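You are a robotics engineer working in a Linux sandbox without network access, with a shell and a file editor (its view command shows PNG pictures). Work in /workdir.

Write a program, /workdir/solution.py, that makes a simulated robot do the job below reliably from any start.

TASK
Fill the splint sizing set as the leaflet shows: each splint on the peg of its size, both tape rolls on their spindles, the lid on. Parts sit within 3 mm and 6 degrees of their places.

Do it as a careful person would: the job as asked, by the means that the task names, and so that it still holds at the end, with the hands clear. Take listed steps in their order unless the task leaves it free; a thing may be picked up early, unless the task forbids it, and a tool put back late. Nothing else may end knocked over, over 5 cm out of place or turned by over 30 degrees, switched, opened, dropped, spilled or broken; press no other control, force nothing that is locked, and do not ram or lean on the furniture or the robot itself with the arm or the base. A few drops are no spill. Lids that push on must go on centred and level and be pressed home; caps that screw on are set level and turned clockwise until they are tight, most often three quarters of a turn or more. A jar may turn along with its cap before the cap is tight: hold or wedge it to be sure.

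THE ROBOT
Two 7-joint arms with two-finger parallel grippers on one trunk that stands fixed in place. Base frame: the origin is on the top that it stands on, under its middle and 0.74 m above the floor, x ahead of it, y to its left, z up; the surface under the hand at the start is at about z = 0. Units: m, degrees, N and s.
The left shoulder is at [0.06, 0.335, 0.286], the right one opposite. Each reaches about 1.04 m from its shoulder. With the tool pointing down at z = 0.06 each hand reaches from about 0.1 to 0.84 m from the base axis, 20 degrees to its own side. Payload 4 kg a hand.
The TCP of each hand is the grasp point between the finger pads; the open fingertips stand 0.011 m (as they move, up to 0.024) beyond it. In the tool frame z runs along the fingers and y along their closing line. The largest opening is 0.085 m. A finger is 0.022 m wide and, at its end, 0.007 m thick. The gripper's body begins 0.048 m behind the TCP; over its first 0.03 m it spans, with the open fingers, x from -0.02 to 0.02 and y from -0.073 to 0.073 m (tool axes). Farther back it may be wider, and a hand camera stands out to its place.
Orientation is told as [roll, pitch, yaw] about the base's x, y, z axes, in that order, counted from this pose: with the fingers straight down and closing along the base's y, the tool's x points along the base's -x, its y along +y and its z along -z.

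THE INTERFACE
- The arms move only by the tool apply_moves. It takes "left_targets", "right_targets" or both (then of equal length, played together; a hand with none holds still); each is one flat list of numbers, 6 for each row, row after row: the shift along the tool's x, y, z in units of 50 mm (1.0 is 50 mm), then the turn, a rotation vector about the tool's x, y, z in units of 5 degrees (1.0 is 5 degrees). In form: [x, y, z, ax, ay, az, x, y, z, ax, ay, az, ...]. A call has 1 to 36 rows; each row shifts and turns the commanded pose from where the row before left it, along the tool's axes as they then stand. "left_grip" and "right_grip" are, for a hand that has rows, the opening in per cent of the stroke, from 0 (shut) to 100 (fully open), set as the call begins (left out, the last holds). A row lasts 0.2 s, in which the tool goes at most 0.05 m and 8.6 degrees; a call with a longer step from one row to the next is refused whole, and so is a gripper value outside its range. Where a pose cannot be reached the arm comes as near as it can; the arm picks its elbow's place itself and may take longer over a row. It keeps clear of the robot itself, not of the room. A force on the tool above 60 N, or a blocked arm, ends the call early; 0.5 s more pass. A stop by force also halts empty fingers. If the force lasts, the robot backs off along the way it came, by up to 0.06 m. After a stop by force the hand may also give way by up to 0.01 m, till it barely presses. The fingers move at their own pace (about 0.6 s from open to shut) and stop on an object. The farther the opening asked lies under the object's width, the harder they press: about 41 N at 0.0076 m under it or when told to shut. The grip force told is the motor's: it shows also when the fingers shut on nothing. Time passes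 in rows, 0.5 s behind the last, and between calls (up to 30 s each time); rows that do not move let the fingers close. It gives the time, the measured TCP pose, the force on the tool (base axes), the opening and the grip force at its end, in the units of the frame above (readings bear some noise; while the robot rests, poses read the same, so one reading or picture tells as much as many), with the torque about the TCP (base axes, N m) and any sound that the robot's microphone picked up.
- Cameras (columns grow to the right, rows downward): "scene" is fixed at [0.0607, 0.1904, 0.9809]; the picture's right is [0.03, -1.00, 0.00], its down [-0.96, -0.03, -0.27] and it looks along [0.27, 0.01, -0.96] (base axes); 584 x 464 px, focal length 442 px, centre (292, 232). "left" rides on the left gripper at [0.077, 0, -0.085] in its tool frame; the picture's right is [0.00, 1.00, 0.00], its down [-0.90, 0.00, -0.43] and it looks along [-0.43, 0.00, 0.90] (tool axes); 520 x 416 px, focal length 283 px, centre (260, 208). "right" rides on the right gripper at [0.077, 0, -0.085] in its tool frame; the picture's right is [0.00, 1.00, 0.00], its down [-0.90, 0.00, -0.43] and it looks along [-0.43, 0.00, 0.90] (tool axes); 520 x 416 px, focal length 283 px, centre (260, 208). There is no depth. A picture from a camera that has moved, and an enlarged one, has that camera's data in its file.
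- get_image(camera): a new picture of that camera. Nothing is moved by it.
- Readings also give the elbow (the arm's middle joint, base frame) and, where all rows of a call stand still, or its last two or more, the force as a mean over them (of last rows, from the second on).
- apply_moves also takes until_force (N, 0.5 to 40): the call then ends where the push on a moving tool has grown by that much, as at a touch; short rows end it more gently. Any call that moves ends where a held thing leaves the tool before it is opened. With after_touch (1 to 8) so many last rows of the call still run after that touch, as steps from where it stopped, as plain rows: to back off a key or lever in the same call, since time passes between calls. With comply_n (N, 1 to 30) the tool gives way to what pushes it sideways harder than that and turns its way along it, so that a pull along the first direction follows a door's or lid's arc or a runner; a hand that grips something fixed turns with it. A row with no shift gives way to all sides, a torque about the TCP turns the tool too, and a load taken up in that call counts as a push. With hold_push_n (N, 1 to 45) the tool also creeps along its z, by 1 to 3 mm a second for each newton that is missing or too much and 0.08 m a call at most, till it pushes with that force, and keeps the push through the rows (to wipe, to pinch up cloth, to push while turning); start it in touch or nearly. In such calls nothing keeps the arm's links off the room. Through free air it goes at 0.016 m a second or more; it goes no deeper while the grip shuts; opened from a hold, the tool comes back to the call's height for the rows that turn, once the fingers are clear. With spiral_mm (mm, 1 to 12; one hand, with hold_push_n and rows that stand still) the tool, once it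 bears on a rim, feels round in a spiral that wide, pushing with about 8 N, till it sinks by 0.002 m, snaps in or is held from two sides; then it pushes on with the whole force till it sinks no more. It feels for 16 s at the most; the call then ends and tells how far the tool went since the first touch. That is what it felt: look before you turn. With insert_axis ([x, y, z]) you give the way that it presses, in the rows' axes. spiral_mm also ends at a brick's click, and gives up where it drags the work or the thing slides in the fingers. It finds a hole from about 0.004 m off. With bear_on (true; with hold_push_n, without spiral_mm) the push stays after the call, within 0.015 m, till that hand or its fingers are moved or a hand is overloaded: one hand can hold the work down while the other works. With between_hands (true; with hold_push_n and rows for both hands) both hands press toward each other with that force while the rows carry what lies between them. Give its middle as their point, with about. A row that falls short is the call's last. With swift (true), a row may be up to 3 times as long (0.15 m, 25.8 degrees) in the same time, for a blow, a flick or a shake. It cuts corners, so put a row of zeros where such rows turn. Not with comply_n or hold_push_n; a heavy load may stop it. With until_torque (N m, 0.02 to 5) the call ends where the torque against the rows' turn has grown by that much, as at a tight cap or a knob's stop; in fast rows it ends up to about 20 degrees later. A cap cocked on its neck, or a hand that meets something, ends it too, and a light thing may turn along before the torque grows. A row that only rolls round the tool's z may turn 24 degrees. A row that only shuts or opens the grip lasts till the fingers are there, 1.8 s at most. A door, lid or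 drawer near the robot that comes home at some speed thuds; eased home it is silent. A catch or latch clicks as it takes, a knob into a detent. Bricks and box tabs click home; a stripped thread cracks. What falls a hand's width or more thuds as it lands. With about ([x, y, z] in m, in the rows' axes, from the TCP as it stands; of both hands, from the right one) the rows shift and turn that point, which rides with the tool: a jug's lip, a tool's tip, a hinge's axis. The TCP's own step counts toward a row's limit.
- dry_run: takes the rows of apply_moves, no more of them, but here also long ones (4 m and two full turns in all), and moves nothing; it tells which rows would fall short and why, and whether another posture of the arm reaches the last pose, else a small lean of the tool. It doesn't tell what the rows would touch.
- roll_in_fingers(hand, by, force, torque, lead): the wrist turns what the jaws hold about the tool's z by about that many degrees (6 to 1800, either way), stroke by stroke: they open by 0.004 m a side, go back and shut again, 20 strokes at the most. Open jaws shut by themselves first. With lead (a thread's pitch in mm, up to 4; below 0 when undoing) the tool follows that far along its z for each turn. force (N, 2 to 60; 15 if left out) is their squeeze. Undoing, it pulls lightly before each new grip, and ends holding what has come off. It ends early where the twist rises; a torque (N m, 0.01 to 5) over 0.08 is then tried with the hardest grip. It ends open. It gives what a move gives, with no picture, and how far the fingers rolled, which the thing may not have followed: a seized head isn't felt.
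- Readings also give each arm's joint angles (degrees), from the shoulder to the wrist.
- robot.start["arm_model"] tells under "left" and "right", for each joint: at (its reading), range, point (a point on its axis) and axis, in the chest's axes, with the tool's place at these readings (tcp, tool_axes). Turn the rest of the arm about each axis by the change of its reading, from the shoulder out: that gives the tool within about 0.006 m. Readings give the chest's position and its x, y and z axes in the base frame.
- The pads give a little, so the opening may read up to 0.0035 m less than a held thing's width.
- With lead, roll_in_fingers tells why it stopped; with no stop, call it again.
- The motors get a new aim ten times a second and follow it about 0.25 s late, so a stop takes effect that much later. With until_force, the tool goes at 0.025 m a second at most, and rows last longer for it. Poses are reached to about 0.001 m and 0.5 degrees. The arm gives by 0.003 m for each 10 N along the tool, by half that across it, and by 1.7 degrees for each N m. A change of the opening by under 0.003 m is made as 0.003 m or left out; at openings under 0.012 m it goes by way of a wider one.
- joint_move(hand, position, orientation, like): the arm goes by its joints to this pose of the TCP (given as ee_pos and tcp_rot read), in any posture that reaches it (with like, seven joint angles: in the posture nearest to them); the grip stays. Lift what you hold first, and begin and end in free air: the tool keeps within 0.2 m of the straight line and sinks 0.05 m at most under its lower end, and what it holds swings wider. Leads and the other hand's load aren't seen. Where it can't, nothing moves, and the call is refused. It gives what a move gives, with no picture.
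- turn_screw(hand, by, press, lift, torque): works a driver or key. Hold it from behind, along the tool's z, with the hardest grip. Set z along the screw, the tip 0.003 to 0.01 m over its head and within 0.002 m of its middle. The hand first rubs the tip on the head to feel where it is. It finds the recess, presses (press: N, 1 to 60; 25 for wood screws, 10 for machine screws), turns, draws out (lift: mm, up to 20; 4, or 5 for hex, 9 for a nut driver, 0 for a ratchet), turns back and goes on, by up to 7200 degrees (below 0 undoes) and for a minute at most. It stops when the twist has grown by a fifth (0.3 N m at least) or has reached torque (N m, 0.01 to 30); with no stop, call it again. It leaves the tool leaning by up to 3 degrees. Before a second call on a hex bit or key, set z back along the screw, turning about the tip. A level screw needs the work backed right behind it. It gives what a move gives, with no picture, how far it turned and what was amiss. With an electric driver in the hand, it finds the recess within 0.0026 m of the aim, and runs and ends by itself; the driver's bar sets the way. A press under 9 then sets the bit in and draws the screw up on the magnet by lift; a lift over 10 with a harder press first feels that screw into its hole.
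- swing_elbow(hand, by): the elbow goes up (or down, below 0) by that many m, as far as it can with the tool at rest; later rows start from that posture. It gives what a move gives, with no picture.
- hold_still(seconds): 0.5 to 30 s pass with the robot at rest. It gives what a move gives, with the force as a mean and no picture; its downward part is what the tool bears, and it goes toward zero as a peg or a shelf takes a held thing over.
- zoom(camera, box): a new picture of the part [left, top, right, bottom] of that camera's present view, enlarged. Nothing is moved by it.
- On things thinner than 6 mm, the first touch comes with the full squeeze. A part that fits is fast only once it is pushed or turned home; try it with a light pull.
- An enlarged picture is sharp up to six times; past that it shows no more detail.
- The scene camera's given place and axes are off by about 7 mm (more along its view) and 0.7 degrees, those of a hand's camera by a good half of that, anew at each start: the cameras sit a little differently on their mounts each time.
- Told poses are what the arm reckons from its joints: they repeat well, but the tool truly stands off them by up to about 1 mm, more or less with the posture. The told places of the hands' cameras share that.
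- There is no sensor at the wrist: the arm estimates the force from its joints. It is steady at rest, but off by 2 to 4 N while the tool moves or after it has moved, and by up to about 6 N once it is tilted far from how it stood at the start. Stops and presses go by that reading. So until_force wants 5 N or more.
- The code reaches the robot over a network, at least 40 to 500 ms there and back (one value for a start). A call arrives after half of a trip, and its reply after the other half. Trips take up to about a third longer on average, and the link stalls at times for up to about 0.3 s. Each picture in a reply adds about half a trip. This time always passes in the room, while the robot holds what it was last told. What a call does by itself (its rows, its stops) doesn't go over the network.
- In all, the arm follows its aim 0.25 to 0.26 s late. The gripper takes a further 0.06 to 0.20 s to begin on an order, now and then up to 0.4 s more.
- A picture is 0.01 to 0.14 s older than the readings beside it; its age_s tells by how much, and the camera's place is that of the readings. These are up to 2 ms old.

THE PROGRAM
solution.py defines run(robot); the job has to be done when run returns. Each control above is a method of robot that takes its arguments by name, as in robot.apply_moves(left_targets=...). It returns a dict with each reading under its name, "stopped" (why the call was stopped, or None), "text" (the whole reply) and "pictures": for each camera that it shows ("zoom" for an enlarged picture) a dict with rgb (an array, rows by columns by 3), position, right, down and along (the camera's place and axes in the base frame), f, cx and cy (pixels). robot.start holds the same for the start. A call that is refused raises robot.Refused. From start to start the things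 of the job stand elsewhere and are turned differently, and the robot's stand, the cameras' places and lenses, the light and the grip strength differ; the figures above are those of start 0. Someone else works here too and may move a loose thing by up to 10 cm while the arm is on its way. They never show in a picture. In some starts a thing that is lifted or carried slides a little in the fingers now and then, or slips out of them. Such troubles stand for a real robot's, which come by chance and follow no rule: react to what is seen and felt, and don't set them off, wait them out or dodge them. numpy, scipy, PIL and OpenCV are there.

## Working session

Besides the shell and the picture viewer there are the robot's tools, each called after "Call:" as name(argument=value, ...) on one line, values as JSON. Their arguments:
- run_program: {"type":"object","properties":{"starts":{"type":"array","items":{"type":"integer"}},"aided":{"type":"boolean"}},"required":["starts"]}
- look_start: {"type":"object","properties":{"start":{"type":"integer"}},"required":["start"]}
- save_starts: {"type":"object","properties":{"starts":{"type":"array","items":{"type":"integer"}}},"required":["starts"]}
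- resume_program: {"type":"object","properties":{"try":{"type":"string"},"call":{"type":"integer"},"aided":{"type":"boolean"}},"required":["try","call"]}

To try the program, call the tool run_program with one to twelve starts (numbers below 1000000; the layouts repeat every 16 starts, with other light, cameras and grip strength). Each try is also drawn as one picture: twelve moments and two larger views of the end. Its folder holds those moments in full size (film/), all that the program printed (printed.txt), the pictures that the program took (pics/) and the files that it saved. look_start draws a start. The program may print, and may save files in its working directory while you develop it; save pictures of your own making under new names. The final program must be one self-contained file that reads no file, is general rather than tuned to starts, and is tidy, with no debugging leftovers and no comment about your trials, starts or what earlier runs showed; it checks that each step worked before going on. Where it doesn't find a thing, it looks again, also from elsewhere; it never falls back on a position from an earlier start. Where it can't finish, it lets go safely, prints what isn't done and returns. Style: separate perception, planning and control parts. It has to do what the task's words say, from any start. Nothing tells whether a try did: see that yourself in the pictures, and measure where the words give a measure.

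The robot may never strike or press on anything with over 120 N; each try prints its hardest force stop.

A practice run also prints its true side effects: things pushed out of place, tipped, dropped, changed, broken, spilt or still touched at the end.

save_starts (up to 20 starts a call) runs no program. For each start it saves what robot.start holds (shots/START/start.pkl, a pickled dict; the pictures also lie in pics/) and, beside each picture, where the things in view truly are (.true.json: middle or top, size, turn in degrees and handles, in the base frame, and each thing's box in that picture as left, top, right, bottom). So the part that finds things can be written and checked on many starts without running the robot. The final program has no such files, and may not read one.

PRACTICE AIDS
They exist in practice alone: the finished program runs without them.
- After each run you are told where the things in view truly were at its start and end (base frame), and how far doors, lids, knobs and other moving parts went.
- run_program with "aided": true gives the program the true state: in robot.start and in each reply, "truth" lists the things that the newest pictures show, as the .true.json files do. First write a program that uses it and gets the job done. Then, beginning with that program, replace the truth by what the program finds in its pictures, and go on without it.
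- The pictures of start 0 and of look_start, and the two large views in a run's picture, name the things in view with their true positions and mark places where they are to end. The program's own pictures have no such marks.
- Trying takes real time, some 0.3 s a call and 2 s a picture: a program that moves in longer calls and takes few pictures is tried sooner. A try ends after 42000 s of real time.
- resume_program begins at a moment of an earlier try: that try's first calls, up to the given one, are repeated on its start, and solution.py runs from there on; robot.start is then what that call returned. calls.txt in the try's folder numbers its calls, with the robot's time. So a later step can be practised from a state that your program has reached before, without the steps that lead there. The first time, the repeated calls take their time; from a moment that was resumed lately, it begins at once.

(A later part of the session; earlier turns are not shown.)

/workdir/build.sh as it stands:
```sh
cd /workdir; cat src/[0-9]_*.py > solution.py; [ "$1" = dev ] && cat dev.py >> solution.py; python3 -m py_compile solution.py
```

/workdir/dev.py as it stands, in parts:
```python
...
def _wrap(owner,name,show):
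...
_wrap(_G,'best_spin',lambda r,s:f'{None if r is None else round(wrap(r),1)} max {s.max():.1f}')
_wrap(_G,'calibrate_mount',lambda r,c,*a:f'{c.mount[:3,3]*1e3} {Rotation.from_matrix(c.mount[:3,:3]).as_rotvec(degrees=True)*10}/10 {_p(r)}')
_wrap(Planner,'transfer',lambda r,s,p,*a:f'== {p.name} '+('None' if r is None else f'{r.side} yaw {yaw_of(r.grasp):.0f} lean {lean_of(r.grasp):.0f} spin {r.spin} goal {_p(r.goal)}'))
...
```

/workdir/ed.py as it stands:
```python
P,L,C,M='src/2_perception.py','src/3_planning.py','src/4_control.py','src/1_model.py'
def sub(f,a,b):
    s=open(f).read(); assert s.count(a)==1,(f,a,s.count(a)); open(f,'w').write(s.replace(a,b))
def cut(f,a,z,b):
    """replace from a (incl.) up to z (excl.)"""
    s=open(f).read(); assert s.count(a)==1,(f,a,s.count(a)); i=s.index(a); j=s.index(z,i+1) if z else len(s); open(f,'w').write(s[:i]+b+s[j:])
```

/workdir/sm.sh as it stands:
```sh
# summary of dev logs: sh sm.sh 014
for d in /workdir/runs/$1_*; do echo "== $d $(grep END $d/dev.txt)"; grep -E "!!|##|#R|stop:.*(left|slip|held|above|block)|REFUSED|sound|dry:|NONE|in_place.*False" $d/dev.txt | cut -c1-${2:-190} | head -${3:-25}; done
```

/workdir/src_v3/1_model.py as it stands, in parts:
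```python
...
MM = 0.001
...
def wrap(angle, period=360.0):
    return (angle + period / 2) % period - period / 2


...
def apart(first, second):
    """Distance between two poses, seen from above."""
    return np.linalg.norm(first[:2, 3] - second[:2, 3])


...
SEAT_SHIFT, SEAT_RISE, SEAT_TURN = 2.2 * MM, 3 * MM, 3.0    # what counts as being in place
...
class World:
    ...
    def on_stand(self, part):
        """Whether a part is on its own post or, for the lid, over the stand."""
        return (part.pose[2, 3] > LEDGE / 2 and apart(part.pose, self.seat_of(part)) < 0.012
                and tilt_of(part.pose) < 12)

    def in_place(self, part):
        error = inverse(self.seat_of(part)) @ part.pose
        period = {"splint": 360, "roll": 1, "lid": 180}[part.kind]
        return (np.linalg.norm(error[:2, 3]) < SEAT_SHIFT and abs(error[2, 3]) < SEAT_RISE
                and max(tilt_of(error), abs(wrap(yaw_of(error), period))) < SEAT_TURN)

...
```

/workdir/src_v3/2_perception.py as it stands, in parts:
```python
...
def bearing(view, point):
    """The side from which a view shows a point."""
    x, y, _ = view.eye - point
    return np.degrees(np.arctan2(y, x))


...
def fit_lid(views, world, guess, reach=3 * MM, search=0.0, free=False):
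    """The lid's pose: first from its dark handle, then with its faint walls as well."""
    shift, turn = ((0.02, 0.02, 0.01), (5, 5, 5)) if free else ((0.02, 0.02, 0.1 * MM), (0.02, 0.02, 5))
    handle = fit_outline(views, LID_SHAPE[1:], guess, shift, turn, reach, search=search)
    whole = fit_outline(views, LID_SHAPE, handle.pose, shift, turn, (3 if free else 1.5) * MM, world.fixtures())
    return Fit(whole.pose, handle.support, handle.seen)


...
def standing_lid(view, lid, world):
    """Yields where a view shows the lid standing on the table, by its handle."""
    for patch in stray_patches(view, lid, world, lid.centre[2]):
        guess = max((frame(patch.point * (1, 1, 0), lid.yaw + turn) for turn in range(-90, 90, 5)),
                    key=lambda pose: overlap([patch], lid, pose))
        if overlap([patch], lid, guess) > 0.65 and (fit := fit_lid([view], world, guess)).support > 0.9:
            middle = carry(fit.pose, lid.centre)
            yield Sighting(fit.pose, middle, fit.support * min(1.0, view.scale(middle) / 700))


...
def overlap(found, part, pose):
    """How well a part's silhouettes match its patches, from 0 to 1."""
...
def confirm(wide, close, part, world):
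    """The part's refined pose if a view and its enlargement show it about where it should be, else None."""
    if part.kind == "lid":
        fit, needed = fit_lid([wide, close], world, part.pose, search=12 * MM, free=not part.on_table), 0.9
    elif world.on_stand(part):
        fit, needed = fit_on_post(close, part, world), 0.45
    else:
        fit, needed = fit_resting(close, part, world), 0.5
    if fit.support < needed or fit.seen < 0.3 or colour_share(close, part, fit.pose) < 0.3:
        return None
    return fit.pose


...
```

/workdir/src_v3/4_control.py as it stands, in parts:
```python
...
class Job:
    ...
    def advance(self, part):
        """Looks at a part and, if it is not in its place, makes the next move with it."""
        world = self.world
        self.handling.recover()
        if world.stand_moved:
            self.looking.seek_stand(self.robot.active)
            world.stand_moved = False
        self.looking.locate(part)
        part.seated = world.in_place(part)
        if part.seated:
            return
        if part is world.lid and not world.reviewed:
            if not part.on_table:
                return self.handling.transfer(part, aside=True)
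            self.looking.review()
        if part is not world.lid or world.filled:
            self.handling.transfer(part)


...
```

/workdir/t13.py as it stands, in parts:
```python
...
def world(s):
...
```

Call:
run_program(starts=[5,3,14,1], aided=true)

```text
start 5: the program ran to its end; ended at 830 s after 592 calls; force stops 0; side effects: none; picture: runs/016_start5/film.png
truly, at the start (base frame, m): sizing stand middle [0.37, 0.218, 0.025], turned -135.0 degrees; white mallet splint middle [0.655, 0.236, 0.02], turned -147.0 degrees; yellow mallet splint middle [0.219, 0.078, 0.021], turned 2.0 degrees; orange mallet splint middle [0.347, 0.007, 0.022], turned -93.0 degrees; red mallet splint middle [0.508, 0.36, 0.023], turned 1.0 degrees; purple mallet splint middle [0.068, 0.056, 0.024], turned -103.0 degrees; blue mallet splint middle [0.308, 0.327, 0.025], turned 27.0 degrees; green mallet splint middle [0.516, 0.451, 0.026], turned 53.0 degrees; black mallet splint middle [0.355, 0.528, 0.027], turned 33.0 degrees; strapping tape roll middle [0.586, 0.287, 0.013], turned 125.0 degrees; strapping tape roll middle [0.221, 0.236, 0.013], turned -56.0 degrees; sizing set lid middle [0.492, 0.125, 0.047], turned -133.0 degrees; sizing set leaflet middle [0.618, -0.012, 0.133], turned -137.0 degrees
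truly, at the end (base frame, m): sizing stand middle [0.37, 0.218, 0.025], turned -135.0 degrees; white mallet splint middle [0.423, 0.309, 0.042], turned -135.0 degrees; yellow mallet splint middle [0.39, 0.277, 0.043], turned -135.0 degrees; orange mallet splint middle [0.358, 0.245, 0.044], turned -135.0 degrees; red mallet splint middle [0.324, 0.212, 0.045], turned -135.0 degrees; purple mallet splint middle [0.463, 0.268, 0.046], turned -135.0 degrees; blue mallet splint middle [0.43, 0.235, 0.047], turned -138.0 degrees; green mallet splint middle [0.398, 0.203, 0.048], turned -136.0 degrees; black mallet splint middle [0.365, 0.171, 0.049], turned -136.0 degrees; strapping tape roll middle [0.284, 0.172, 0.035], turned 50.0 degrees; strapping tape roll middle [0.323, 0.131, 0.035], turned -83.0 degrees; sizing set lid middle [0.37, 0.218, 0.061], turned -135.0 degrees; sizing set leaflet middle [0.618, -0.012, 0.133], turned -137.0 degrees; set sleeves carton middle [0.237, -0.414, 0.06], turned -133.0 degrees
yellow splint (size 2): the right arm was stopped (stopped in row 5 (right hand): the held thing left the tool; the commanded pose is now the measured one)
The set is filled and closed.

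start 3: the program ran to its end; ended at 601 s after 466 calls; force stops 0; side effects: none; picture: runs/016_start3/film.png
truly, at the start (base frame, m): sizing stand middle [0.214, -0.056, 0.025], turned -43.0 degrees; white mallet splint middle [0.05, 0.196, 0.02], turned 129.0 degrees; yellow mallet splint middle [0.328, -0.311, 0.021], turned 66.0 degrees; orange mallet splint middle [0.47, -0.062, 0.022], turned 30.0 degrees; red mallet splint middle [0.291, -0.225, 0.023], turned -70.0 degrees; purple mallet splint middle [0.373, -0.174, 0.024], turned 132.0 degrees; blue mallet splint middle [0.256, -0.269, 0.025], turned 119.0 degrees; green mallet splint middle [-0.012, 0.138, 0.026], turned 96.0 degrees; black mallet splint middle [0.039, -0.113, 0.027], turned -101.0 degrees; strapping tape roll middle [0.047, 0.101, 0.013], turned -106.0 degrees; strapping tape roll middle [0.176, -0.253, 0.013], turned -127.0 degrees; sizing set lid middle [0.332, 0.042, 0.047], turned -46.0 degrees; sizing set leaflet middle [0.5, 0.13, 0.133], turned -46.0 degrees
truly, at the end (base frame, m): sizing stand middle [0.214, -0.056, 0.025], turned -43.0 degrees; white mallet splint middle [0.12, -0.007, 0.042], turned -43.0 degrees; yellow mallet splint middle [0.154, -0.039, 0.043], turned -44.0 degrees; orange mallet splint middle [0.188, -0.069, 0.044], turned -45.0 degrees; red mallet splint middle [0.221, -0.101, 0.045], turned -43.0 degrees; purple mallet splint middle [0.159, 0.036, 0.046], turned -43.0 degrees; blue mallet splint middle [0.193, 0.005, 0.047], turned -44.0 degrees; green mallet splint middle [0.228, -0.027, 0.048], turned -45.0 degrees; black mallet splint middle [0.261, -0.059, 0.049], turned -42.0 degrees; strapping tape roll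 middle [0.262, -0.14, 0.035], turned -130.0 degrees; strapping tape roll middle [0.303, -0.098, 0.035], turned -96.0 degrees; sizing set lid middle [0.214, -0.056, 0.061], turned -43.0 degrees; sizing set leaflet middle [0.5, 0.13, 0.133], turned -46.0 degrees
black splint (size 8): the black splint (size 8) has been moved
The set is filled and closed.

start 14: the program ran to its end; ended at 497 s after 430 calls; force stops 0; side effects: none; picture: runs/016_start14/film.png
truly, at the start (base frame, m): sizing stand middle [0.366, 0.222, 0.025], turned -132.0 degrees; white mallet splint middle [0.299, 0.296, 0.02], turned 39.0 degrees; yellow mallet splint middle [0.206, 0.091, 0.021], turned -144.0 degrees; orange mallet splint middle [0.308, -0.054, 0.022], turned -127.0 degrees; red mallet splint middle [0.578, 0.391, 0.023], turned 142.0 degrees; purple mallet splint middle [0.146, 0.204, 0.024], turned -64.0 degrees; blue mallet splint middle [0.217, -0.04, 0.025], turned 107.0 degrees; green mallet splint middle [0.686, 0.243, 0.026], turned -172.0 degrees; black mallet splint middle [0.591, 0.301, 0.027], turned -24.0 degrees; strapping tape roll middle [0.227, 0.352, 0.013], turned -33.0 degrees; strapping tape roll middle [0.237, -0.103, 0.013], turned -143.0 degrees; sizing set lid middle [0.482, 0.115, 0.047], turned -134.0 degrees; sizing set leaflet middle [0.593, -0.027, 0.133], turned -135.0 degrees
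truly, at the end (base frame, m): sizing stand middle [0.366, 0.222, 0.025], turned -132.0 degrees; white mallet splint middle [0.414, 0.317, 0.042], turned -134.0 degrees; yellow mallet splint middle [0.383, 0.283, 0.043], turned -132.0 degrees; orange mallet splint middle [0.352, 0.249, 0.044], turned -132.0 degrees; red mallet splint middle [0.321, 0.214, 0.045], turned -130.0 degrees; purple mallet splint middle [0.457, 0.278, 0.046], turned -132.0 degrees; blue mallet splint middle [0.426, 0.243, 0.047], turned -132.0 degrees; green mallet splint middle [0.395, 0.209, 0.048], turned -132.0 degrees; black mallet splint middle [0.365, 0.176, 0.049], turned -134.0 degrees; strapping tape roll middle [0.325, 0.133, 0.035], turned -21.0 degrees; strapping tape roll middle [0.283, 0.173, 0.035], turned -122.0 degrees; sizing set lid middle [0.367, 0.223, 0.061], turned -132.0 degrees; sizing set leaflet middle [0.593, -0.027, 0.133], turned -135.0 degrees
The set is filled and closed.

start 1: the program ran to its end; ended at 533 s after 414 calls; force stops 0; side effects: none; picture: runs/016_start1/film.png
truly, at the start (base frame, m): sizing stand middle [0.352, 0.202, 0.025], turned -136.0 degrees; white mallet splint middle [0.534, 0.37, 0.02], turned 12.0 degrees; yellow mallet splint middle [0.171, -0.081, 0.021], turned -123.0 degrees; orange mallet splint middle [0.131, 0.188, 0.022], turned -45.0 degrees; red mallet splint middle [0.394, 0.426, 0.023], turned 146.0 degrees; purple mallet splint middle [0.278, -0.03, 0.024], turned -79.0 degrees; blue mallet splint middle [0.219, 0.01, 0.025], turned -142.0 degrees; green mallet splint middle [0.48, 0.515, 0.026], turned 30.0 degrees; black mallet splint middle [0.313, 0.363, 0.027], turned 67.0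 degrees; strapping tape roll middle [0.458, 0.35, 0.013], turned 155.0 degrees; strapping tape roll middle [0.256, 0.322, 0.013], turned 74.0 degrees; sizing set lid middle [0.467, 0.099, 0.047], turned -135.0 degrees; sizing set leaflet middle [0.585, -0.048, 0.133], turned -135.0 degrees
truly, at the end (base frame, m): sizing stand middle [0.352, 0.202, 0.025], turned -136.0 degrees; white mallet splint middle [0.405, 0.294, 0.042], turned -136.0 degrees; yellow mallet splint middle [0.372, 0.262, 0.043], turned -135.0 degrees; orange mallet splint middle [0.34, 0.23, 0.044], turned -135.0 degrees; red mallet splint middle [0.307, 0.197, 0.045], turned -135.0 degrees; purple mallet splint middle [0.446, 0.252, 0.046], turned -136.0 degrees; blue mallet splint middle [0.413, 0.22, 0.047], turned -134.0 degrees; green mallet splint middle [0.381, 0.188, 0.048], turned -136.0 degrees; black mallet splint middle [0.348, 0.156, 0.049], turned -135.0 degrees; strapping tape roll middle [0.266, 0.158, 0.035], turned 62.0 degrees; strapping tape roll middle [0.306, 0.116, 0.035], turned 28.0 degrees; sizing set lid middle [0.352, 0.203, 0.061], turned -136.0 degrees; sizing set leaflet middle [0.585, -0.048, 0.133], turned -135.0 degrees; set sleeves carton middle [0.237, -0.414, 0.06], turned -133.0 degrees
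tape roll 1: the fingers have missed the tape roll 1
The set is filled and closed.
```

```bash
cd /workdir; sh sm.sh 016; grep -A14 "left the tool" runs/016_start5/dev.txt | cut -c1-170 | tail -15; grep -B3 -A12 "missed" runs/016_start1/dev.txt | cut -c1-170 | head -30; grep -B32 "#R" runs/016_start14/dev.txt | cut -c1-150
```

```text
== /workdir/runs/016_start1 [532s c414] END cpu 20
[87s c60]   stop: apply_moves stopped in row 14 (left hand): the force on the tool changed by as much as was asked; the commanded pose now lies on the row's lin
[421s c318]   !! advance the fingers have missed the tape roll 1
[424s c320] ## TRUTH moved tape1 [256. 322.  13.] (74.0, 0) -> [313. 398.  13.] 73.0 0
[501s c391] review #R flagged []
== /workdir/runs/016_start14 [497s c430] END cpu 19
[436s c380] review #R flagged []
[470s c407] in_place lid False [-0.5  1.8 -4.1] y179.7 t1.3
== /workdir/runs/016_start3 [600s c466] END cpu 23
[68s c45] ## TRUTH moved black [  39. -113.   27.] (-101.0, 0) -> [  85. -141.   27.] -101.0 0
[68s c46]   !! advance the black splint (size 8) has been moved
[291s c212] in_place purple splint (size 5) False [0.  0.3 0. ] y11.9 t0.0
[384s c294]   stop: apply_moves stopped in row 13 (left hand): the force on the tool changed by as much as was asked; the commanded pose now lies on the row's lin
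[571s c443] review #R flagged []
== /workdir/runs/016_start5 [829s c592] END cpu 28
[105s c67] in_place black splint (size 8) False [0.1 0.1 0. ] y4.1 t0.0
[143s c95] in_place black splint (size 8) False [0.1 0.3 0. ] y-4.7 t0.0
[177s c122] in_place black splint (size 8) False [ 0. -0.  0.] y5.7 t0.0
[552s c385]   stop: apply_moves stopped in row 5 (right hand): the held thing left the tool; the commanded pose is now the measured one
[552s c385]   sound: None ['heard: thud']
[552s c385]   !! advance the right arm was stopped (stopped in row 5 (right hand): the held thing left the tool; the commanded pose is now the measured one)
[776s c540]   stop: apply_moves stopped in row 13 (left hand): the force on the tool changed by as much as was asked; the commanded pose now lies on the row's lin
[789s c558] in_place yellow splint (size 2) False [-0. -0.  0.] y-3.1 t0.0
[789s c561] review #R flagged ['yellow']
[552s c385]   !! advance the right arm was stopped (stopped in row 5 (right hand): the held thing left the tool; the commanded pose is now the measured one)
[554s c387] drive right [260. 147. 160.] y-150 l6 roll 46 elb 23
[559s c391] untwist from [ 36.6  39.3  44.   91.6 -23.7  58.7 -64.5] rise 0.00
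[562s c392] turn_joints right -> [ 63.2  31.6   0.2  92.4   7.2  56.  -90.9] want [ 63.4  31.6   0.   92.7   7.4  55.6 -90.8] err[-0.1 -0.2  0.4]
[562s c392] drive right [247. 116. 160.] y-30 l6 roll -91 elb 6
[562s c394] fit_fallen yellow [220.6 123.   10.1] y-23.6 t90.0 sup 0.94 seen 1.00 | true-est [ 0.4  0.3 -0.1] y90 tilt 90/90
[562s c394] examine yellow True
[562s c396] fit_resting yellow [220.6 122.9  10.1] y-23.8 t90.0 sup 0.96 seen 1.00 | true-est [ 0.5  0.4 -0.1] y90 tilt 90/90
[562s c396] transfer == yellow splint (size 2) right yaw -24 lean 40 spin None goal [ 240. -130.    0.] y-80.0 t0.0
[567s c398] drive right [321.  79. 125.] y-24 l40 roll -130 elb 52
[567s c400] fit_resting yellow [219.8 123.   10.1] y-23.6 t90.0 sup 0.99 seen 1.00 | true-est [ 1.3  0.3 -0.1] y90 tilt 90/90
[574s c403] feel_towards short 0.5 err[ 0.3 -0.4  0.3]
[576s c404] set_opening 15.7 -> 19.6 F 17.3
[576s c406] fit_held yellow d[-1.2  0.3 -0.3] rot[ 0.1 -0.9 -0.1] sup 0.83 seen 0.55 col 0.95 | true-est [ 1.5 -0.5 -0.1] y91 tilt 90/90
[584s c410] drive right [ 237. -112.  129.] y-80 l-50 roll -28 elb 66 w 19.6 F 17.3
[419s c316] feel_towards short -0.5 err[-0.  -0.3 -0.5]
[420s c317] set_opening 39.5 -> 40.1 F 0.2
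[421s c318] set_opening 55.0 -> 54.7 F 0.1
[421s c318]   !! advance the fingers have missed the tape roll 1
[424s c320] ## TRUTH moved tape1 [256. 322.  13.] (74.0, 0) -> [313. 398.  13.] 73.0 0
[424s c321] fit_resting tape [312.7 398.4   0. ] y-0.0 t0.0 sup 1.00 seen 1.00 | true-est [ 0.3 -0.4  0.5] y73 tilt 0/0
[424s c321] transfer == tape roll 1 right yaw -132 lean 16 spin 90 goal [306.8 116.3  22. ] y-45.4 t0.0
[426s c323] drive right [293. 376. 122.] y-132 l16 roll 26 elb 11
[426s c325] fit_resting tape [312.5 398.2   0. ] y0.0 t0.0 sup 1.00 seen 1.00 | true-est [ 0.5 -0.2  0.5] y73 tilt 0/0
[433s c328] feel_towards short -0.3 err[ 0.8  0.2 -0.1]
[434s c329] set_opening 39.5 -> 43.7 F 10.2
[434s c331] fit_held tape d[ 0.1  0.2 -0.2] rot[0.1 0.1 0. ] sup 1.00 seen 0.86 col 1.00 | true-est [ 0.3 -0.   0.5] y73 tilt 0/0
[441s c335] drive right [305. 116. 127.] y-177 l16 roll 65 elb 61 w 43.7 F 10.6
[441s c337] fit_held tape d[-0.1  0.2 -0. ] rot[ 0.1 -0.   0. ] sup 0.97 seen 0.86 col 0.99 | true-est [ 0.4 -0.1 -0.2] y73 tilt 0/0
[441s c337] fit_stand [352.1 202.4   0. ] y-135.2 t0.0 sup 0.88 seen 0.55
[447s c340] feel_towards short 2.0 err[-0.3  0.1  2. ]
[434s c366] fit_lid [482.6 115.1  -0. ] y46.6 t0.0 sup 1.00 seen 1.00 | true-est [-0.6 -0.1  0.5] y179 tilt 0/0
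[434s c367] fit_lid [482.4 115.1  -0.1] y46.6 t0.0 sup 1.00 seen 1.00 | true-est [-0.4 -0.1  0.6] y179 tilt 0/0
[436s c369] drive right [367. 222. 209.] y-15 l6 roll -103 elb 28
[436s c370] fit_stand [366.2 222.2   0. ] y-131.9 t0.0 sup 0.87 seen 0.81
[436s c371] fit_on_post black d[0.2 0.2 0. ] sup 0.96 seen 1.00 col 0.59 | true-est [ 0.4  0.4 -0.1] y-2 tilt 0/0
[436s c371] best_spin -133.1 max 13.6
[436s c371] in_place black splint (size 8) True [-0.2  0.   0. ] y-1.2 t0.0
[436s c372] fit_on_post green d[-0.1 -0.3  0. ] sup 0.97 seen 1.00 col 0.62 | true-est [-0.1 -0.3 -0.1] y-0 tilt 0/0
[436s c372] best_spin -131.3 max 15.2
[436s c372] in_place green splint (size 7) True [0.3 0.1 0. ] y0.6 t0.0
[436s c373] fit_on_post blue d[ 0.  -0.6  0. ] sup 0.97 seen 1.00 col 0.63 | true-est [ 0.1 -0.3  0. ] y-0 tilt 0/0
[436s c373] best_spin -132.1 max 16.0
[436s c373] in_place blue splint (size 6) True [0.4 0.4 0. ] y-0.2 t0.0
[436s c374] fit_on_post purple d[-0.   0.1  0. ] sup 0.98 seen 0.53 col 0.78 | true-est [ 0.4 -0.2  0.1] y-0 tilt 0/0
[436s c374] best_spin None max 1.9
[436s c374] in_place purple splint (size 5) True [-0.1 -0.1  0. ] y0.0 t0.0
[436s c375] fit_on_post red d[-0.2 -0.2  0. ] sup 0.85 seen 1.00 col 0.82 | true-est [-0.1  0.   0.2] y2 tilt 0/0
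[436s c375] best_spin -130.3 max 8.2
[436s c375] in_place red splint (size 4) True [ 0.2 -0.   0. ] y1.7 t0.0
[436s c376] fit_on_post orange d[-0.   0.2  0. ] sup 0.98 seen 1.00 col 0.73 | true-est [-0.   0.4  0.3] y-0 tilt 0/0
[436s c376] best_spin -132.1 max 11.1
[436s c376] in_place orange splint (size 3) True [-0.1 -0.1  0. ] y-0.2 t0.0
[436s c377] fit_on_post yellow d[-0.1  0.1  0. ] sup 1.00 seen 1.00 col 0.77 | true-est [0.3 0.2 0.4] y-0 tilt 0/0
[436s c377] best_spin -133.1 max 8.6
[436s c377] in_place yellow splint (size 2) True [-0.1 -0.1  0. ] y-1.2 t0.0
[436s c378] fit_on_post white d[-0.1  0.1  0. ] sup 0.98 seen 1.00 col 0.99 | true-est [0.6 0.1 0.5] y-2 tilt 0/0
[436s c378] best_spin -133.3 max 10.2
[436s c378] in_place white splint (size 1) True [-0.  -0.1  0. ] y-1.4 t0.0
[436s c379] fit_on_post tape d[-0.6 -0.1  0. ] sup 1.00 seen 1.00 col 0.99 | true-est [-0.  -0.5  0.5] y111 tilt 0/0
[436s c379] in_place tape roll 1 True [ 0.5 -0.4  0. ] y0.0 t0.0
[436s c380] fit_on_post tape d[-0.1  0.   0. ] sup 0.99 seen 1.00 col 0.96 | true-est [-0.4  0.6  0.5] y10 tilt 0/0
[436s c380] in_place tape roll 2 True [ 0.  -0.1  0. ] y0.0 t0.0
[436s c380] review #R flagged []
```

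```bash
cd /workdir; sed -n 18,85p runs/016_start5/dev.txt | grep -v "drive\|untwist\|turn_j\|fit_stand" | cut -c1-170; tail -42 runs/016_start14/dev.txt | head -30 | cut -c1-170
```

```text
[64s c39] fit_resting black [355.  527.3   0. ] y0.0 t0.0 sup 0.93 seen 1.00 | true-est [ 0.   0.7 -0.1] y33 tilt 0/0
[64s c39] best_spin None max 0.0
[69s c43] fit_resting black [354.6 526.8   0. ] y0.0 t0.0 sup 0.95 seen 1.00 | true-est [ 0.4  1.2 -0.1] y33 tilt 0/0
[69s c43] best_spin 33.2 max 8.5
[69s c43] transfer == black splint (size 8) left yaw 165 lean -0 spin 0 goal [364.2 171.1  22. ] y-135.2 t0.0
[72s c47] fit_resting black [355.  527.3   0. ] y33.2 t0.0 sup 0.97 seen 1.00 | true-est [-0.   0.7 -0.1] y-0 tilt 0/0
[80s c50] feel_towards short -0.4 err[-0.5 -0.1 -0.4]
[81s c51] set_opening 25.3 -> 29.2 F 17.6
[81s c53] fit_held black d[-0.4  0.1  0.1] rot[-0.1 -1.1  0. ] sup 0.96 seen 0.53 col 0.46 | true-est [ 0.   1.  -0.1] y-0 tilt 0/0
[94s c60] fit_held black d[-0.1  0.1 -0.1] rot[-0.1 -1.6 -0. ] sup 0.92 seen 0.53 col 0.86 | true-est [ 0.3 -0.6 -0.2] y-1 tilt 0/0
[101s c63] feel_towards short 2.0 err[-0.1 -0.1  2. ]
[103s c64] set_opening 40.8 -> 41.2 F 0.1
[105s c67] fit_on_post black d[-0.  -0.2  0. ] sup 0.76 seen 1.00 col 0.75 | true-est [ 1.2 -0.4 -0.1] y-1 tilt 0/0
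[105s c67] best_spin -131.2 max 6.0
[105s c67] in_place black splint (size 8) False [0.1 0.1 0. ] y4.1 t0.0
[105s c67] transfer == black splint (size 8) left yaw 103 lean 0 spin 0 goal [364.8 171.6  22. ] y-135.3 t0.0
[110s c71] fit_on_post black d[0.5 0.1 0. ] sup 0.97 seen 1.00 col 0.88 | true-est [ 1.4 -0.8 -0.1] y-5 tilt 0/0
[118s c74] feel_towards short -0.5 err[ 0.   0.1 -0.5]
[119s c75] set_opening 25.3 -> 29.6 F 17.3
[119s c77] fit_held black d[ 0.7  0.  -0.2] rot[-0.  -1.8  0. ] sup 0.89 seen 0.58 col 0.95 | true-est [ 0.3 -0.8 -0.1] y-5 tilt 0/0
[124s c83] fit_held black d[-0.4  0.   0.8] rot[-0.1 -0.5 -0. ] sup 0.93 seen 0.58 col 0.94 | true-est [ 0.6 -0.9  0.3] y-4 tilt 0/0
[131s c86] feel_towards short 1.5 err[0.5 0.1 1.5]
[133s c87] set_opening 40.8 -> 40.8 F 0.0
[134s c90] fit_on_post black d[0.4 0.1 0. ] sup 0.96 seen 1.00 col 0.89 | true-est [ 0.4 -1.  -0.1] y-5 tilt 0/0
[134s c90] best_spin None max 0.7
[143s c94] fit_lid [492.9 126.6  -0. ] y46.7 t0.0 sup 1.00 seen 0.86 | true-est [-0.9 -1.6  0.5] y-180 tilt 0/0
[143s c95] fit_on_post black d[ 0.1 -0.2  0. ] sup 0.89 seen 1.00 col 0.75 | true-est [ 0.1 -0.4 -0.1] y-5 tilt 0/0
[143s c95] best_spin -139.9 max 4.3
[143s c95] in_place black splint (size 8) False [0.1 0.3 0. ] y-4.7 t0.0
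[143s c95] transfer == black splint (size 8) left yaw -176 lean -0 spin 0 goal [364.8 171.6  22. ] y-135.2 t0.0
[146s c99] fit_on_post black d[ 0.  -0.2  0. ] sup 0.96 seen 1.00 col 0.88 | true-est [ 0.6 -0.5 -0.1] y-0 tilt 0/0
[154s c102] feel_towards short -0.4 err[-0.7 -0.3 -0.4]
[155s c103] set_opening 25.3 -> 29.6 F 17.1
[155s c105] fit_held black d[ 0.4  0.  -0. ] rot[-0.1 -1.2 -0. ] sup 0.90 seen 0.58 col 0.88 | true-est [ 0.6 -0.2 -0.1] y-0 tilt 0/0
[162s c111] fit_held black d[ 0.6  0.1 -0.2] rot[-0.1 -1.6 -0. ] sup 0.97 seen 0.53 col 0.81 | true-est [1.1 0.1 0.1] y6 tilt 0/0
[168s c114] feel_towards short 1.8 err[ 0.1 -0.6  1.8]
[170s c115] set_opening 40.8 -> 41.2 F 0.1
[172s c118] fit_on_post black d[ 0.1 -0.7  0. ] sup 0.97 seen 1.00 col 0.90 | true-est [ 0.5  0.3 -0.1] y5 tilt 0/0
[172s c118] best_spin None max 1.3
[177s c122] fit_on_post black d[-0. -0.  0.] sup 0.84 seen 1.00 col 0.65 | true-est [ 0.4 -0.3 -0.1] y5 tilt 0/0
[177s c122] best_spin -129.5 max 5.9
[177s c122] in_place black splint (size 8) False [ 0. -0.  0.] y5.7 t0.0
[177s c122] transfer == black splint (size 8) left yaw -87 lean -0 spin 0 goal [364.6 171.3  22. ] y-135.2 t0.0
[462s c399] feel_towards short 1.6 err[0.6 0.2 1.6]
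[464s c400] set_opening 27.0 -> 27.0 F 0.0
[466s c402] fit_stand [366.6 222.   -0. ] y-131.9 t0.0 sup 0.81 seen 0.82
[466s c402] fit_lid [366.1 220.1   0. ] y48.3 t0.0 sup 0.77 seen 1.00 | true-est [ 1.9  3.  14.5] y180 tilt 0/0
[466s c403] fit_lid [368.1 221.9  12.9] y48.3 t0.2 sup 0.78 seen 1.00 | true-est [-0.3  1.1  1.6] y180 tilt 0/0
[470s c405] drive right [362. 223. 274.] y-15 l6 roll -102 elb 24
[470s c406] fit_stand [366.6 222.6  -0. ] y-132.0 t0.0 sup 0.86 seen 0.86
[470s c407] fit_lid [368.2 221.8   9.9] y47.7 t1.3 sup 0.99 seen 1.00 | true-est [-1.   0.6  4.7] y-180 tilt 0/1
[470s c407] in_place lid False [-0.5  1.8 -4.1] y179.7 t1.3
[470s c407] transfer == lid right yaw -132 lean -1 spin 180 goal [366.6 222.6  14. ] y48.0 t0.0
[475s c409] drive right [371. 224. 193.] y-132 l-1 roll 8 elb 19
[475s c410] fit_stand [366.5 222.   -0. ] y-132.0 t0.0 sup 0.78 seen 0.79
[475s c410] fit_lid [365.4 219.5   0. ] y48.2 t0.0 sup 0.55 seen 1.00 | true-est [ 2.6  3.5 14.5] y180 tilt 0/0
[475s c411] fit_lid [367.  222.1  13.1] y48.3 t0.3 sup 1.00 seen 1.00 | true-est [0.7 0.9 1.4] y180 tilt 0/0
[481s c414] feel_towards short -0.7 err[ 0.1  0.4 -0.7]
[482s c415] set_opening 11.5 -> 16.0 F 18.9
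[482s c417] fit_held navy d[-0.  -0.1 -0. ] rot[-0.1 -0.6  0. ] sup 1.00 seen 0.59 col 0.85 | true-est [0.7 0.8 1.4] y180 tilt 0/0
[486s c421] drive right [367. 222. 197.] y-132 l-0 roll 8 elb 22 w 16.0 F 19.7
[486s c423] fit_held navy d[-0.1 -0.1  7.3] rot[-0.1 -1.2  0.1] sup 1.00 seen 0.63 col 0.85 | true-est [ 0.4  0.1 -6. ] y180 tilt 0/0
[486s c423] fit_stand [366.4 222.1   0. ] y-132.0 t0.0 sup 0.81 seen 0.82
[494s c426] feel_towards short 1.3 err[0.  0.5 1.3]
[495s c427] set_opening 27.0 -> 27.0 F 0.2
[497s c429] fit_stand [366.1 222.   -0. ] y-131.9 t0.0 sup 0.79 seen 0.86
[497s c429] fit_lid [364.4 220.4   0. ] y48.2 t0.0 sup 0.92 seen 1.00 | true-est [ 2.6  2.6 14.5] y180 tilt 0/0
[497s c430] fit_lid [365.5 222.3  12.7] y48.2 t0.4 sup 1.00 seen 1.00 | true-est [1.1 0.6 1.8] y180 tilt 0/0
[497s c430] in_place lid True [ 0.2 -0.6 -1.3] y-179.9 t0.4
[497s c430] END cpu 19
[497s c430] TRUE stand [366. 222.  25.] (-132.0, 0)
[497s c430] TRUE white [414. 317.  42.] (-134.0, 0)
[497s c430] TRUE yellow [383. 283.  43.] (-132.0, 0)
```

```bash
cd /workdir; cat > e7.py <<'EOF'
from ed import *
sub(P,'''        if overlap([patch], lid, guess) > 0.65 and (fit := fit_lid([view], world, guess)).support > 0.9:
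''','''        if apart(guess, world.stand) < 0.11 or overlap([patch], lid, guess) < 0.65:
            continue
        if (fit := fit_lid([view], world, guess)).support > 0.9:
''')
sub(P,'''        fit, needed = fit_lid([wide, close], world, part.pose, search=12 * MM, free=not part.on_table), 0.9
''','''        fit = fit_lid([wide, close], world, part.pose, search=12 * MM, free=not part.on_table)
        needed = 0.9 if part.on_table else 0.7
''')
sub(M,'''SEAT_SHIFT and abs(error[2, 3]) < SEAT_RISE''','''SEAT_SHIFT and -2 * SEAT_RISE < error[2, 3] < SEAT_RISE''')
sub(C,'''        part.seated = world.in_place(part)
        if part.seated:
            return
''','''        part.seated = world.in_place(part) and (part is not world.lid or world.reviewed)
        if part.seated:
            return
''')
sub('dev.py',"_wrap(_G,'calibrate_mount'","""_best=best_spin
def _spin(r,v,p,w):
    if p.colour not in _TRUE: return ''
    ty=_TRUE[p.colour][1]; b=_best(r); e=v.eye-p.middle
    return f'SPIN {p.colour} post {int(w.on_stand(p))} off {wrap(bearing(v,p.middle)-ty+90):.0f} elev {np.degrees(np.arctan2(np.hypot(*e[:2]),e[2])):.0f} max {r.max():.1f} err {None if b is None else round(wrap(b-ty),1)}'
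_wrap(_G,'spin_scores',_spin)
_wrap(_G,'calibrate_mount'""")
EOF
python3 e7.py; sh build.sh dev
```

```text
(no output)
```

Call:
run_program(starts=[6,7,8,9,10,11,12,15], aided=true)

```text
start 6: the program ran to its end; ended at 476 s after 444 calls; force stops 0; side effects: none; picture: runs/017_start6/film.png
truly, at the start (base frame, m): sizing stand middle [0.31, 0.19, 0.025], turned -131.0 degrees; white mallet splint middle [0.562, 0.513, 0.02], turned 35.0 degrees; yellow mallet splint middle [0.114, 0.119, 0.021], turned 42.0 degrees; orange mallet splint middle [0.165, 0.255, 0.022], turned 73.0 degrees; red mallet splint middle [0.474, 0.408, 0.023], turned -70.0 degrees; purple mallet splint middle [0.333, -0.105, 0.024], turned -144.0 degrees; blue mallet splint middle [0.195, 0.06, 0.025], turned -149.0 degrees; green mallet splint middle [0.38, 0.47, 0.026], turned 93.0 degrees; black mallet splint middle [0.445, 0.356, 0.027], turned 162.0 degrees; strapping tape roll middle [0.29, 0.377, 0.013], turned 77.0 degrees; strapping tape roll middle [0.25, -0.004, 0.013], turned 5.0 degrees; sizing set lid middle [0.547, 0.181, 0.047], turned -135.0 degrees; sizing set leaflet middle [0.569, -0.065, 0.133], turned -136.0 degrees
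truly, at the end (base frame, m): sizing stand middle [0.311, 0.19, 0.025], turned -131.0 degrees; white mallet splint middle [0.357, 0.285, 0.042], turned -130.0 degrees; yellow mallet splint middle [0.327, 0.25, 0.043], turned -132.0 degrees; orange mallet splint middle [0.296, 0.216, 0.044], turned -131.0 degrees; red mallet splint middle [0.266, 0.181, 0.045], turned -130.0 degrees; purple mallet splint middle [0.4, 0.246, 0.046], turned -131.0 degrees; blue mallet splint middle [0.371, 0.212, 0.047], turned -131.0 degrees; green mallet splint middle [0.339, 0.177, 0.048], turned -131.0 degrees; black mallet splint middle [0.309, 0.142, 0.049], turned -131.0 degrees; strapping tape roll middle [0.27, 0.101, 0.035], turned 89.0 degrees; strapping tape roll middle [0.228, 0.139, 0.035], turned -19.0 degrees; sizing set lid middle [0.31, 0.19, 0.061], turned -131.0 degrees; set sleeves carton middle [0.237, -0.414, 0.06], turned -133.0 degrees; sizing set leaflet middle [0.569, -0.065, 0.133], turned -136.0 degrees
The set is filled and closed.

start 7: the program ran to its end; ended at 520 s after 428 calls; force stops 0; side effects: none; picture: runs/017_start7/film.png
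truly, at the start (base frame, m): sizing stand middle [0.325, 0.27, 0.025], turned -137.0 degrees; white mallet splint middle [0.548, 0.357, 0.02], turned 28.0 degrees; yellow mallet splint middle [0.168, 0.339, 0.021], turned -27.0 degrees; orange mallet splint middle [0.039, 0.115, 0.022], turned -159.0 degrees; red mallet splint middle [0.552, 0.561, 0.023], turned -179.0 degrees; purple mallet splint middle [0.093, 0.216, 0.024], turned -75.0 degrees; blue mallet splint middle [0.263, -0.035, 0.025], turned -86.0 degrees; green mallet splint middle [0.511, 0.467, 0.026], turned 20.0 degrees; black mallet splint middle [0.601, 0.375, 0.027], turned -171.0 degrees; strapping tape roll middle [0.189, 0.44, 0.013], turned 63.0 degrees; strapping tape roll middle [0.209, 0.029, 0.013], turned -5.0 degrees; sizing set lid middle [0.434, 0.14, 0.047], turned -139.0 degrees; sizing set leaflet middle [0.546, -0.02, 0.133], turned -137.0 degrees
truly, at the end (base frame, m): sizing stand middle [0.326, 0.27, 0.025], turned -137.0 degrees; white mallet splint middle [0.381, 0.36, 0.042], turned -137.0 degrees; yellow mallet splint middle [0.348, 0.329, 0.043], turned -137.0 degrees; orange mallet splint middle [0.314, 0.297, 0.044], turned -140.0 degrees; red mallet splint middle [0.28, 0.266, 0.045], turned -136.0 degrees; purple mallet splint middle [0.421, 0.318, 0.046], turned -137.0 degrees; blue mallet splint middle [0.388, 0.286, 0.047], turned -137.0 degrees; green mallet splint middle [0.354, 0.255, 0.048], turned -137.0 degrees; black mallet splint middle [0.32, 0.223, 0.049], turned -138.0 degrees; strapping tape roll middle [0.278, 0.185, 0.035], turned 58.0 degrees; strapping tape roll middle [0.239, 0.227, 0.035], turned -41.0 degrees; sizing set lid middle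 [0.327, 0.27, 0.061], turned -136.0 degrees; sizing set leaflet middle [0.546, -0.02, 0.133], turned -137.0 degrees
The set is filled and closed.

start 8: the program ran to its end; ended at 458 s after 406 calls; force stops 0; side effects: none; picture: runs/017_start8/film.png
truly, at the start (base frame, m): sizing stand middle [0.367, 0.232, 0.025], turned -137.0 degrees; white mallet splint middle [0.57, 0.272, 0.02], turned -145.0 degrees; yellow mallet splint middle [0.115, 0.04, 0.021], turned -5.0 degrees; orange mallet splint middle [0.254, 0.016, 0.022], turned -175.0 degrees; red mallet splint middle [0.424, 0.519, 0.023], turned -139.0 degrees; purple mallet splint middle [0.285, 0.056, 0.024], turned 12.0 degrees; blue mallet splint middle [0.155, 0.093, 0.025], turned 5.0 degrees; green mallet splint middle [0.61, 0.304, 0.026], turned 168.0 degrees; black mallet splint middle [0.352, 0.378, 0.027], turned -1.0 degrees; strapping tape roll middle [0.553, 0.355, 0.013], turned 168.0 degrees; strapping tape roll middle [0.201, -0.092, 0.013], turned 50.0 degrees; sizing set lid middle [0.463, 0.117, 0.047], turned -135.0 degrees; sizing set leaflet middle [0.609, -0.027, 0.133], turned -133.0 degrees
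truly, at the end (base frame, m): sizing stand middle [0.367, 0.231, 0.025], turned -137.0 degrees; white mallet splint middle [0.423, 0.321, 0.042], turned -137.0 degrees; yellow mallet splint middle [0.389, 0.289, 0.043], turned -137.0 degrees; orange mallet splint middle [0.355, 0.259, 0.044], turned -136.0 degrees; red mallet splint middle [0.321, 0.227, 0.045], turned -138.0 degrees; purple mallet splint middle [0.462, 0.279, 0.046], turned -138.0 degrees; blue mallet splint middle [0.428, 0.247, 0.047], turned -137.0 degrees; green mallet splint middle [0.394, 0.216, 0.048], turned -138.0 degrees; black mallet splint middle [0.361, 0.185, 0.049], turned -137.0 degrees; strapping tape roll middle [0.318, 0.147, 0.035], turned 102.0 degrees; strapping tape roll middle [0.279, 0.19, 0.035], turned 92.0 degrees; sizing set lid middle [0.367, 0.232, 0.061], turned -137.0 degrees; sizing set leaflet middle [0.609, -0.027, 0.133], turned -133.0 degrees; set sleeves carton middle [0.237, -0.414, 0.06], turned -133.0 degrees
The set is filled and closed.

start 9: the program ran to its end; ended at 660 s after 410 calls; force stops 0; side effects: none; picture: runs/017_start9/film.png
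truly, at the start (base frame, m): sizing stand middle [0.279, 0.314, 0.025], turned -57.0 degrees; white mallet splint middle [0.488, 0.359, 0.02], turned -21.0 degrees; yellow mallet splint middle [0.315, -0.036, 0.021], turned 120.0 degrees; orange mallet splint middle [0.084, 0.041, 0.022], turned 73.0 degrees; red mallet splint middle [0.424, 0.391, 0.023], turned 128.0 degrees; purple mallet splint middle [0.14, 0.208, 0.024], turned 13.0 degrees; blue mallet splint middle [0.123, -0.005, 0.025], turned -155.0 degrees; green mallet splint middle [0.613, 0.241, 0.026], turned -87.0 degrees; black mallet splint middle [0.55, 0.543, 0.027], turned 60.0 degrees; strapping tape roll middle [0.546, 0.288, 0.013], turned 81.0 degrees; strapping tape roll middle [0.217, 0.156, 0.013], turned -18.0 degrees; sizing set lid middle [0.413, 0.114, 0.047], turned -138.0 degrees; sizing set leaflet middle [0.599, -0.023, 0.133], turned -135.0 degrees
truly, at the end (base frame, m): sizing stand middle [0.279, 0.314, 0.025], turned -57.0 degrees; white mallet splint middle [0.2, 0.385, 0.042], turned -56.0 degrees; yellow mallet splint middle [0.225, 0.346, 0.043], turned -56.0 degrees; orange mallet splint middle [0.251, 0.307, 0.044], turned -58.0 degrees; red mallet splint middle [0.276, 0.269, 0.045], turned -57.0 degrees; purple mallet splint middle [0.248, 0.416, 0.046], turned -57.0 degrees; blue mallet splint middle [0.274, 0.378, 0.047], turned -55.0 degrees; green mallet splint middle [0.298, 0.339, 0.048], turned -56.0 degrees; black mallet splint middle [0.324, 0.3, 0.049], turned -58.0 degrees; strapping tape roll middle [0.306, 0.22, 0.035], turned 109.0 degrees; strapping tape roll middle [0.354, 0.252, 0.035], turned -63.0 degrees; sizing set lid middle [0.279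, 0.315, 0.061], turned -57.0 degrees
The set is filled and closed.

start 10: the program ran to its end; ended at 427 s after 371 calls; force stops 0; side effects: none; picture: runs/017_start10/film.png
truly, at the start (base frame, m): sizing stand middle [0.336, 0.299, 0.025], turned 158.0 degrees; white mallet splint middle [0.62, 0.475, 0.02], turned -175.0 degrees; yellow mallet splint middle [0.088, 0.103, 0.021], turned -139.0 degrees; orange mallet splint middle [0.244, 0.098, 0.022], turned 43.0 degrees; red mallet splint middle [0.558, 0.293, 0.023], turned 30.0 degrees; purple mallet splint middle [0.178, 0.026, 0.024], turned 160.0 degrees; blue mallet splint middle [0.18, -0.043, 0.025], turned 9.0 degrees; green mallet splint middle [0.591, 0.249, 0.026], turned 128.0 degrees; black mallet splint middle [0.412, 0.457, 0.027], turned -46.0 degrees; strapping tape roll middle [0.497, 0.419, 0.013], turned 97.0 degrees; strapping tape roll middle [0.256, -0.025, 0.013], turned -161.0 degrees; sizing set lid middle [0.466, 0.112, 0.047], turned -134.0 degrees; sizing set leaflet middle [0.546, -0.083, 0.133], turned -133.0 degrees
truly, at the end (base frame, m): sizing stand middle [0.336, 0.299, 0.025], turned 158.0 degrees; white mallet splint middle [0.441, 0.288, 0.042], turned 159.0 degrees; yellow mallet splint middle [0.398, 0.305, 0.043], turned 158.0 degrees; orange mallet splint middle [0.356, 0.321, 0.044], turned 158.0 degrees; red mallet splint middle [0.313, 0.338, 0.045], turned 158.0 degrees; purple mallet splint middle [0.42, 0.234, 0.046], turned 157.0 degrees; blue mallet splint middle [0.377, 0.251, 0.047], turned 159.0 degrees; green mallet splint middle [0.334, 0.268, 0.048], turned 157.0 degrees; black mallet splint middle [0.292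, 0.284, 0.049], turned 159.0 degrees; strapping tape roll middle [0.24, 0.306, 0.035], turned 27.0 degrees; strapping tape roll middle [0.261, 0.36, 0.035], turned -56.0 degrees; sizing set lid middle [0.337, 0.298, 0.061], turned 159.0 degrees; set sleeves carton middle [0.237, -0.414, 0.06], turned -133.0 degrees; sizing set leaflet middle [0.546, -0.083, 0.133], turned -133.0 degrees
The set is filled and closed.

start 11: the program ran to its end; ended at 570 s after 447 calls; force stops 0; side effects: none; picture: runs/017_start11/film.png
truly, at the start (base frame, m): sizing stand middle [0.244, 0.2, 0.025], turned 151.0 degrees; white mallet splint middle [0.378, 0.593, 0.02], turned 92.0 degrees; yellow mallet splint middle [0.34, 0.343, 0.021], turned 34.0 degrees; orange mallet splint middle [0.215, 0.047, 0.022], turned 145.0 degrees; red mallet splint middle [0.396, 0.278, 0.023], turned -18.0 degrees; purple mallet splint middle [0.248, -0.032, 0.024], turned -43.0 degrees; blue mallet splint middle [0.151, -0.064, 0.025], turned 13.0 degrees; green mallet splint middle [0.606, 0.345, 0.026], turned 15.0 degrees; black mallet splint middle [0.459, 0.475, 0.027], turned 148.0 degrees; strapping tape roll middle [0.455, 0.348, 0.013], turned 166.0 degrees; strapping tape roll middle [0.319, -0.08, 0.013], turned -114.0 degrees; sizing set lid middle [0.486, 0.113, 0.047], turned -133.0 degrees; sizing set leaflet middle [0.592, -0.038, 0.133], turned -135.0 degrees
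truly, at the end (base frame, m): sizing stand middle [0.245, 0.199, 0.025], turned 152.0 degrees; white mallet splint middle [0.348, 0.175, 0.042], turned 150.0 degrees; yellow mallet splint middle [0.307, 0.197, 0.043], turned 150.0 degrees; orange mallet splint middle [0.266, 0.219, 0.044], turned 151.0 degrees; red mallet splint middle [0.226, 0.241, 0.045], turned 151.0 degrees; purple mallet splint middle [0.32, 0.123, 0.046], turned 153.0 degrees; blue mallet splint middle [0.279, 0.145, 0.047], turned 153.0 degrees; green mallet splint middle [0.239, 0.167, 0.048], turned 151.0 degrees; black mallet splint middle [0.199, 0.189, 0.049], turned 150.0 degrees; strapping tape roll middle [0.149, 0.217, 0.035], turned 42.0 degrees; strapping tape roll middle [0.176, 0.269, 0.035], turned -124.0 degrees; sizing set lid middle [0.245, 0.2, 0.061], turned -28.0 degrees; sizing set leaflet middle [0.592, -0.038, 0.133], turned -135.0 degrees
The set is filled and closed.

start 12: the program ran to its end; ended at 556 s after 489 calls; force stops 0; side effects: none; picture: runs/017_start12/film.png
truly, at the start (base frame, m): sizing stand middle [0.35, 0.188, 0.025], turned 64.0 degrees; white mallet splint middle [0.572, 0.069, 0.02], turned 161.0 degrees; yellow mallet splint middle [0.192, 0.238, 0.021], turned -24.0 degrees; orange mallet splint middle [0.19, 0.032, 0.022], turned 13.0 degrees; red mallet splint middle [0.583, -0.106, 0.023], turned -112.0 degrees; purple mallet splint middle [0.041, -0.082, 0.024], turned -98.0 degrees; blue mallet splint middle [0.222, -0.013, 0.025], turned -169.0 degrees; green mallet splint middle [0.505, 0.057, 0.026], turned 168.0 degrees; black mallet splint middle [0.701, 0.112, 0.027], turned 94.0 degrees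; strapping tape roll middle [0.633, 0.145, 0.013], turned -91.0 degrees; strapping tape roll middle [0.127, 0.002, 0.013], turned 17.0 degrees; sizing set lid middle [0.35, -0.11, 0.047], turned 180.0 degrees; sizing set leaflet middle [0.356, -0.294, 0.133], turned 178.0 degrees
truly, at the end (base frame, m): sizing stand middle [0.35, 0.186, 0.025], turned 64.0 degrees; white mallet splint middle [0.331, 0.082, 0.042], turned 65.0 degrees; yellow mallet splint middle [0.351, 0.123, 0.043], turned 64.0 degrees; orange mallet splint middle [0.371, 0.164, 0.044], turned 65.0 degrees; red mallet splint middle [0.391, 0.206, 0.045], turned 66.0 degrees; purple mallet splint middle [0.278, 0.107, 0.046], turned 64.0 degrees; blue mallet splint middle [0.298, 0.148, 0.047], turned 64.0 degrees; green mallet splint middle [0.319, 0.19, 0.048], turned 64.0 degrees; black mallet splint middle [0.339, 0.231, 0.049], turned 64.0 degrees; strapping tape roll middle [0.417, 0.257, 0.035], turned -111.0 degrees; strapping tape roll middle [0.365, 0.282, 0.035], turned -62.0 degrees; sizing set lid middle [0.35, 0.186, 0.061], turned -116.0 degrees; sizing set leaflet middle [0.356, -0.294, 0.133], turned 178.0 degrees
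purple splint (size 5): the fingers have missed the purple splint (size 5)
lid: the lid has been moved
The set is filled and closed.

start 15: the program ran to its end; ended at 698 s after 435 calls; force stops 0; side effects: none; picture: runs/017_start15/film.png
truly, at the start (base frame, m): sizing stand middle [0.332, 0.254, 0.025], turned -135.0 degrees; white mallet splint middle [0.34, 0.418, 0.02], turned 34.0 degrees; yellow mallet splint middle [0.101, 0.158, 0.021], turned 108.0 degrees; orange mallet splint middle [0.139, 0.106, 0.022], turned -144.0 degrees; red mallet splint middle [0.532, 0.318, 0.023], turned -147.0 degrees; purple mallet splint middle [0.22, 0.408, 0.024], turned 134.0 degrees; blue mallet splint middle [0.112, 0.052, 0.025], turned -82.0 degrees; green mallet splint middle [0.502, 0.27, 0.026], turned -47.0 degrees; black mallet splint middle [0.327, 0.49, 0.027], turned 77.0 degrees; strapping tape roll middle [0.585, 0.284, 0.013], turned -81.0 degrees; strapping tape roll middle [0.125, 0.254, 0.013], turned -123.0 degrees; sizing set lid middle [0.406, 0.115, 0.047], turned -137.0 degrees; sizing set leaflet middle [0.587, 0.036, 0.133], turned -136.0 degrees
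truly, at the end (base frame, m): sizing stand middle [0.332, 0.253, 0.025], turned -135.0 degrees; white mallet splint middle [0.385, 0.345, 0.042], turned -136.0 degrees; yellow mallet splint middle [0.352, 0.313, 0.043], turned -135.0 degrees; orange mallet splint middle [0.319, 0.28, 0.044], turned -135.0 degrees; red mallet splint middle [0.287, 0.247, 0.045], turned -136.0 degrees; purple mallet splint middle [0.425, 0.304, 0.046], turned -135.0 degrees; blue mallet splint middle [0.393, 0.271, 0.047], turned -134.0 degrees; green mallet splint middle [0.36, 0.239, 0.048], turned -135.0 degrees; black mallet splint middle [0.328, 0.207, 0.049], turned -135.0 degrees; strapping tape roll middle [0.287, 0.167, 0.035], turned -12.0 degrees; strapping tape roll middle [0.246, 0.208, 0.035], turned -145.0 degrees; sizing set lid middle [0.332, 0.254, 0.061], turned -135.0 degrees; sizing set leaflet middle [0.587, 0.036, 0.133], turned -136.0 degrees
The set is filled and closed.
```

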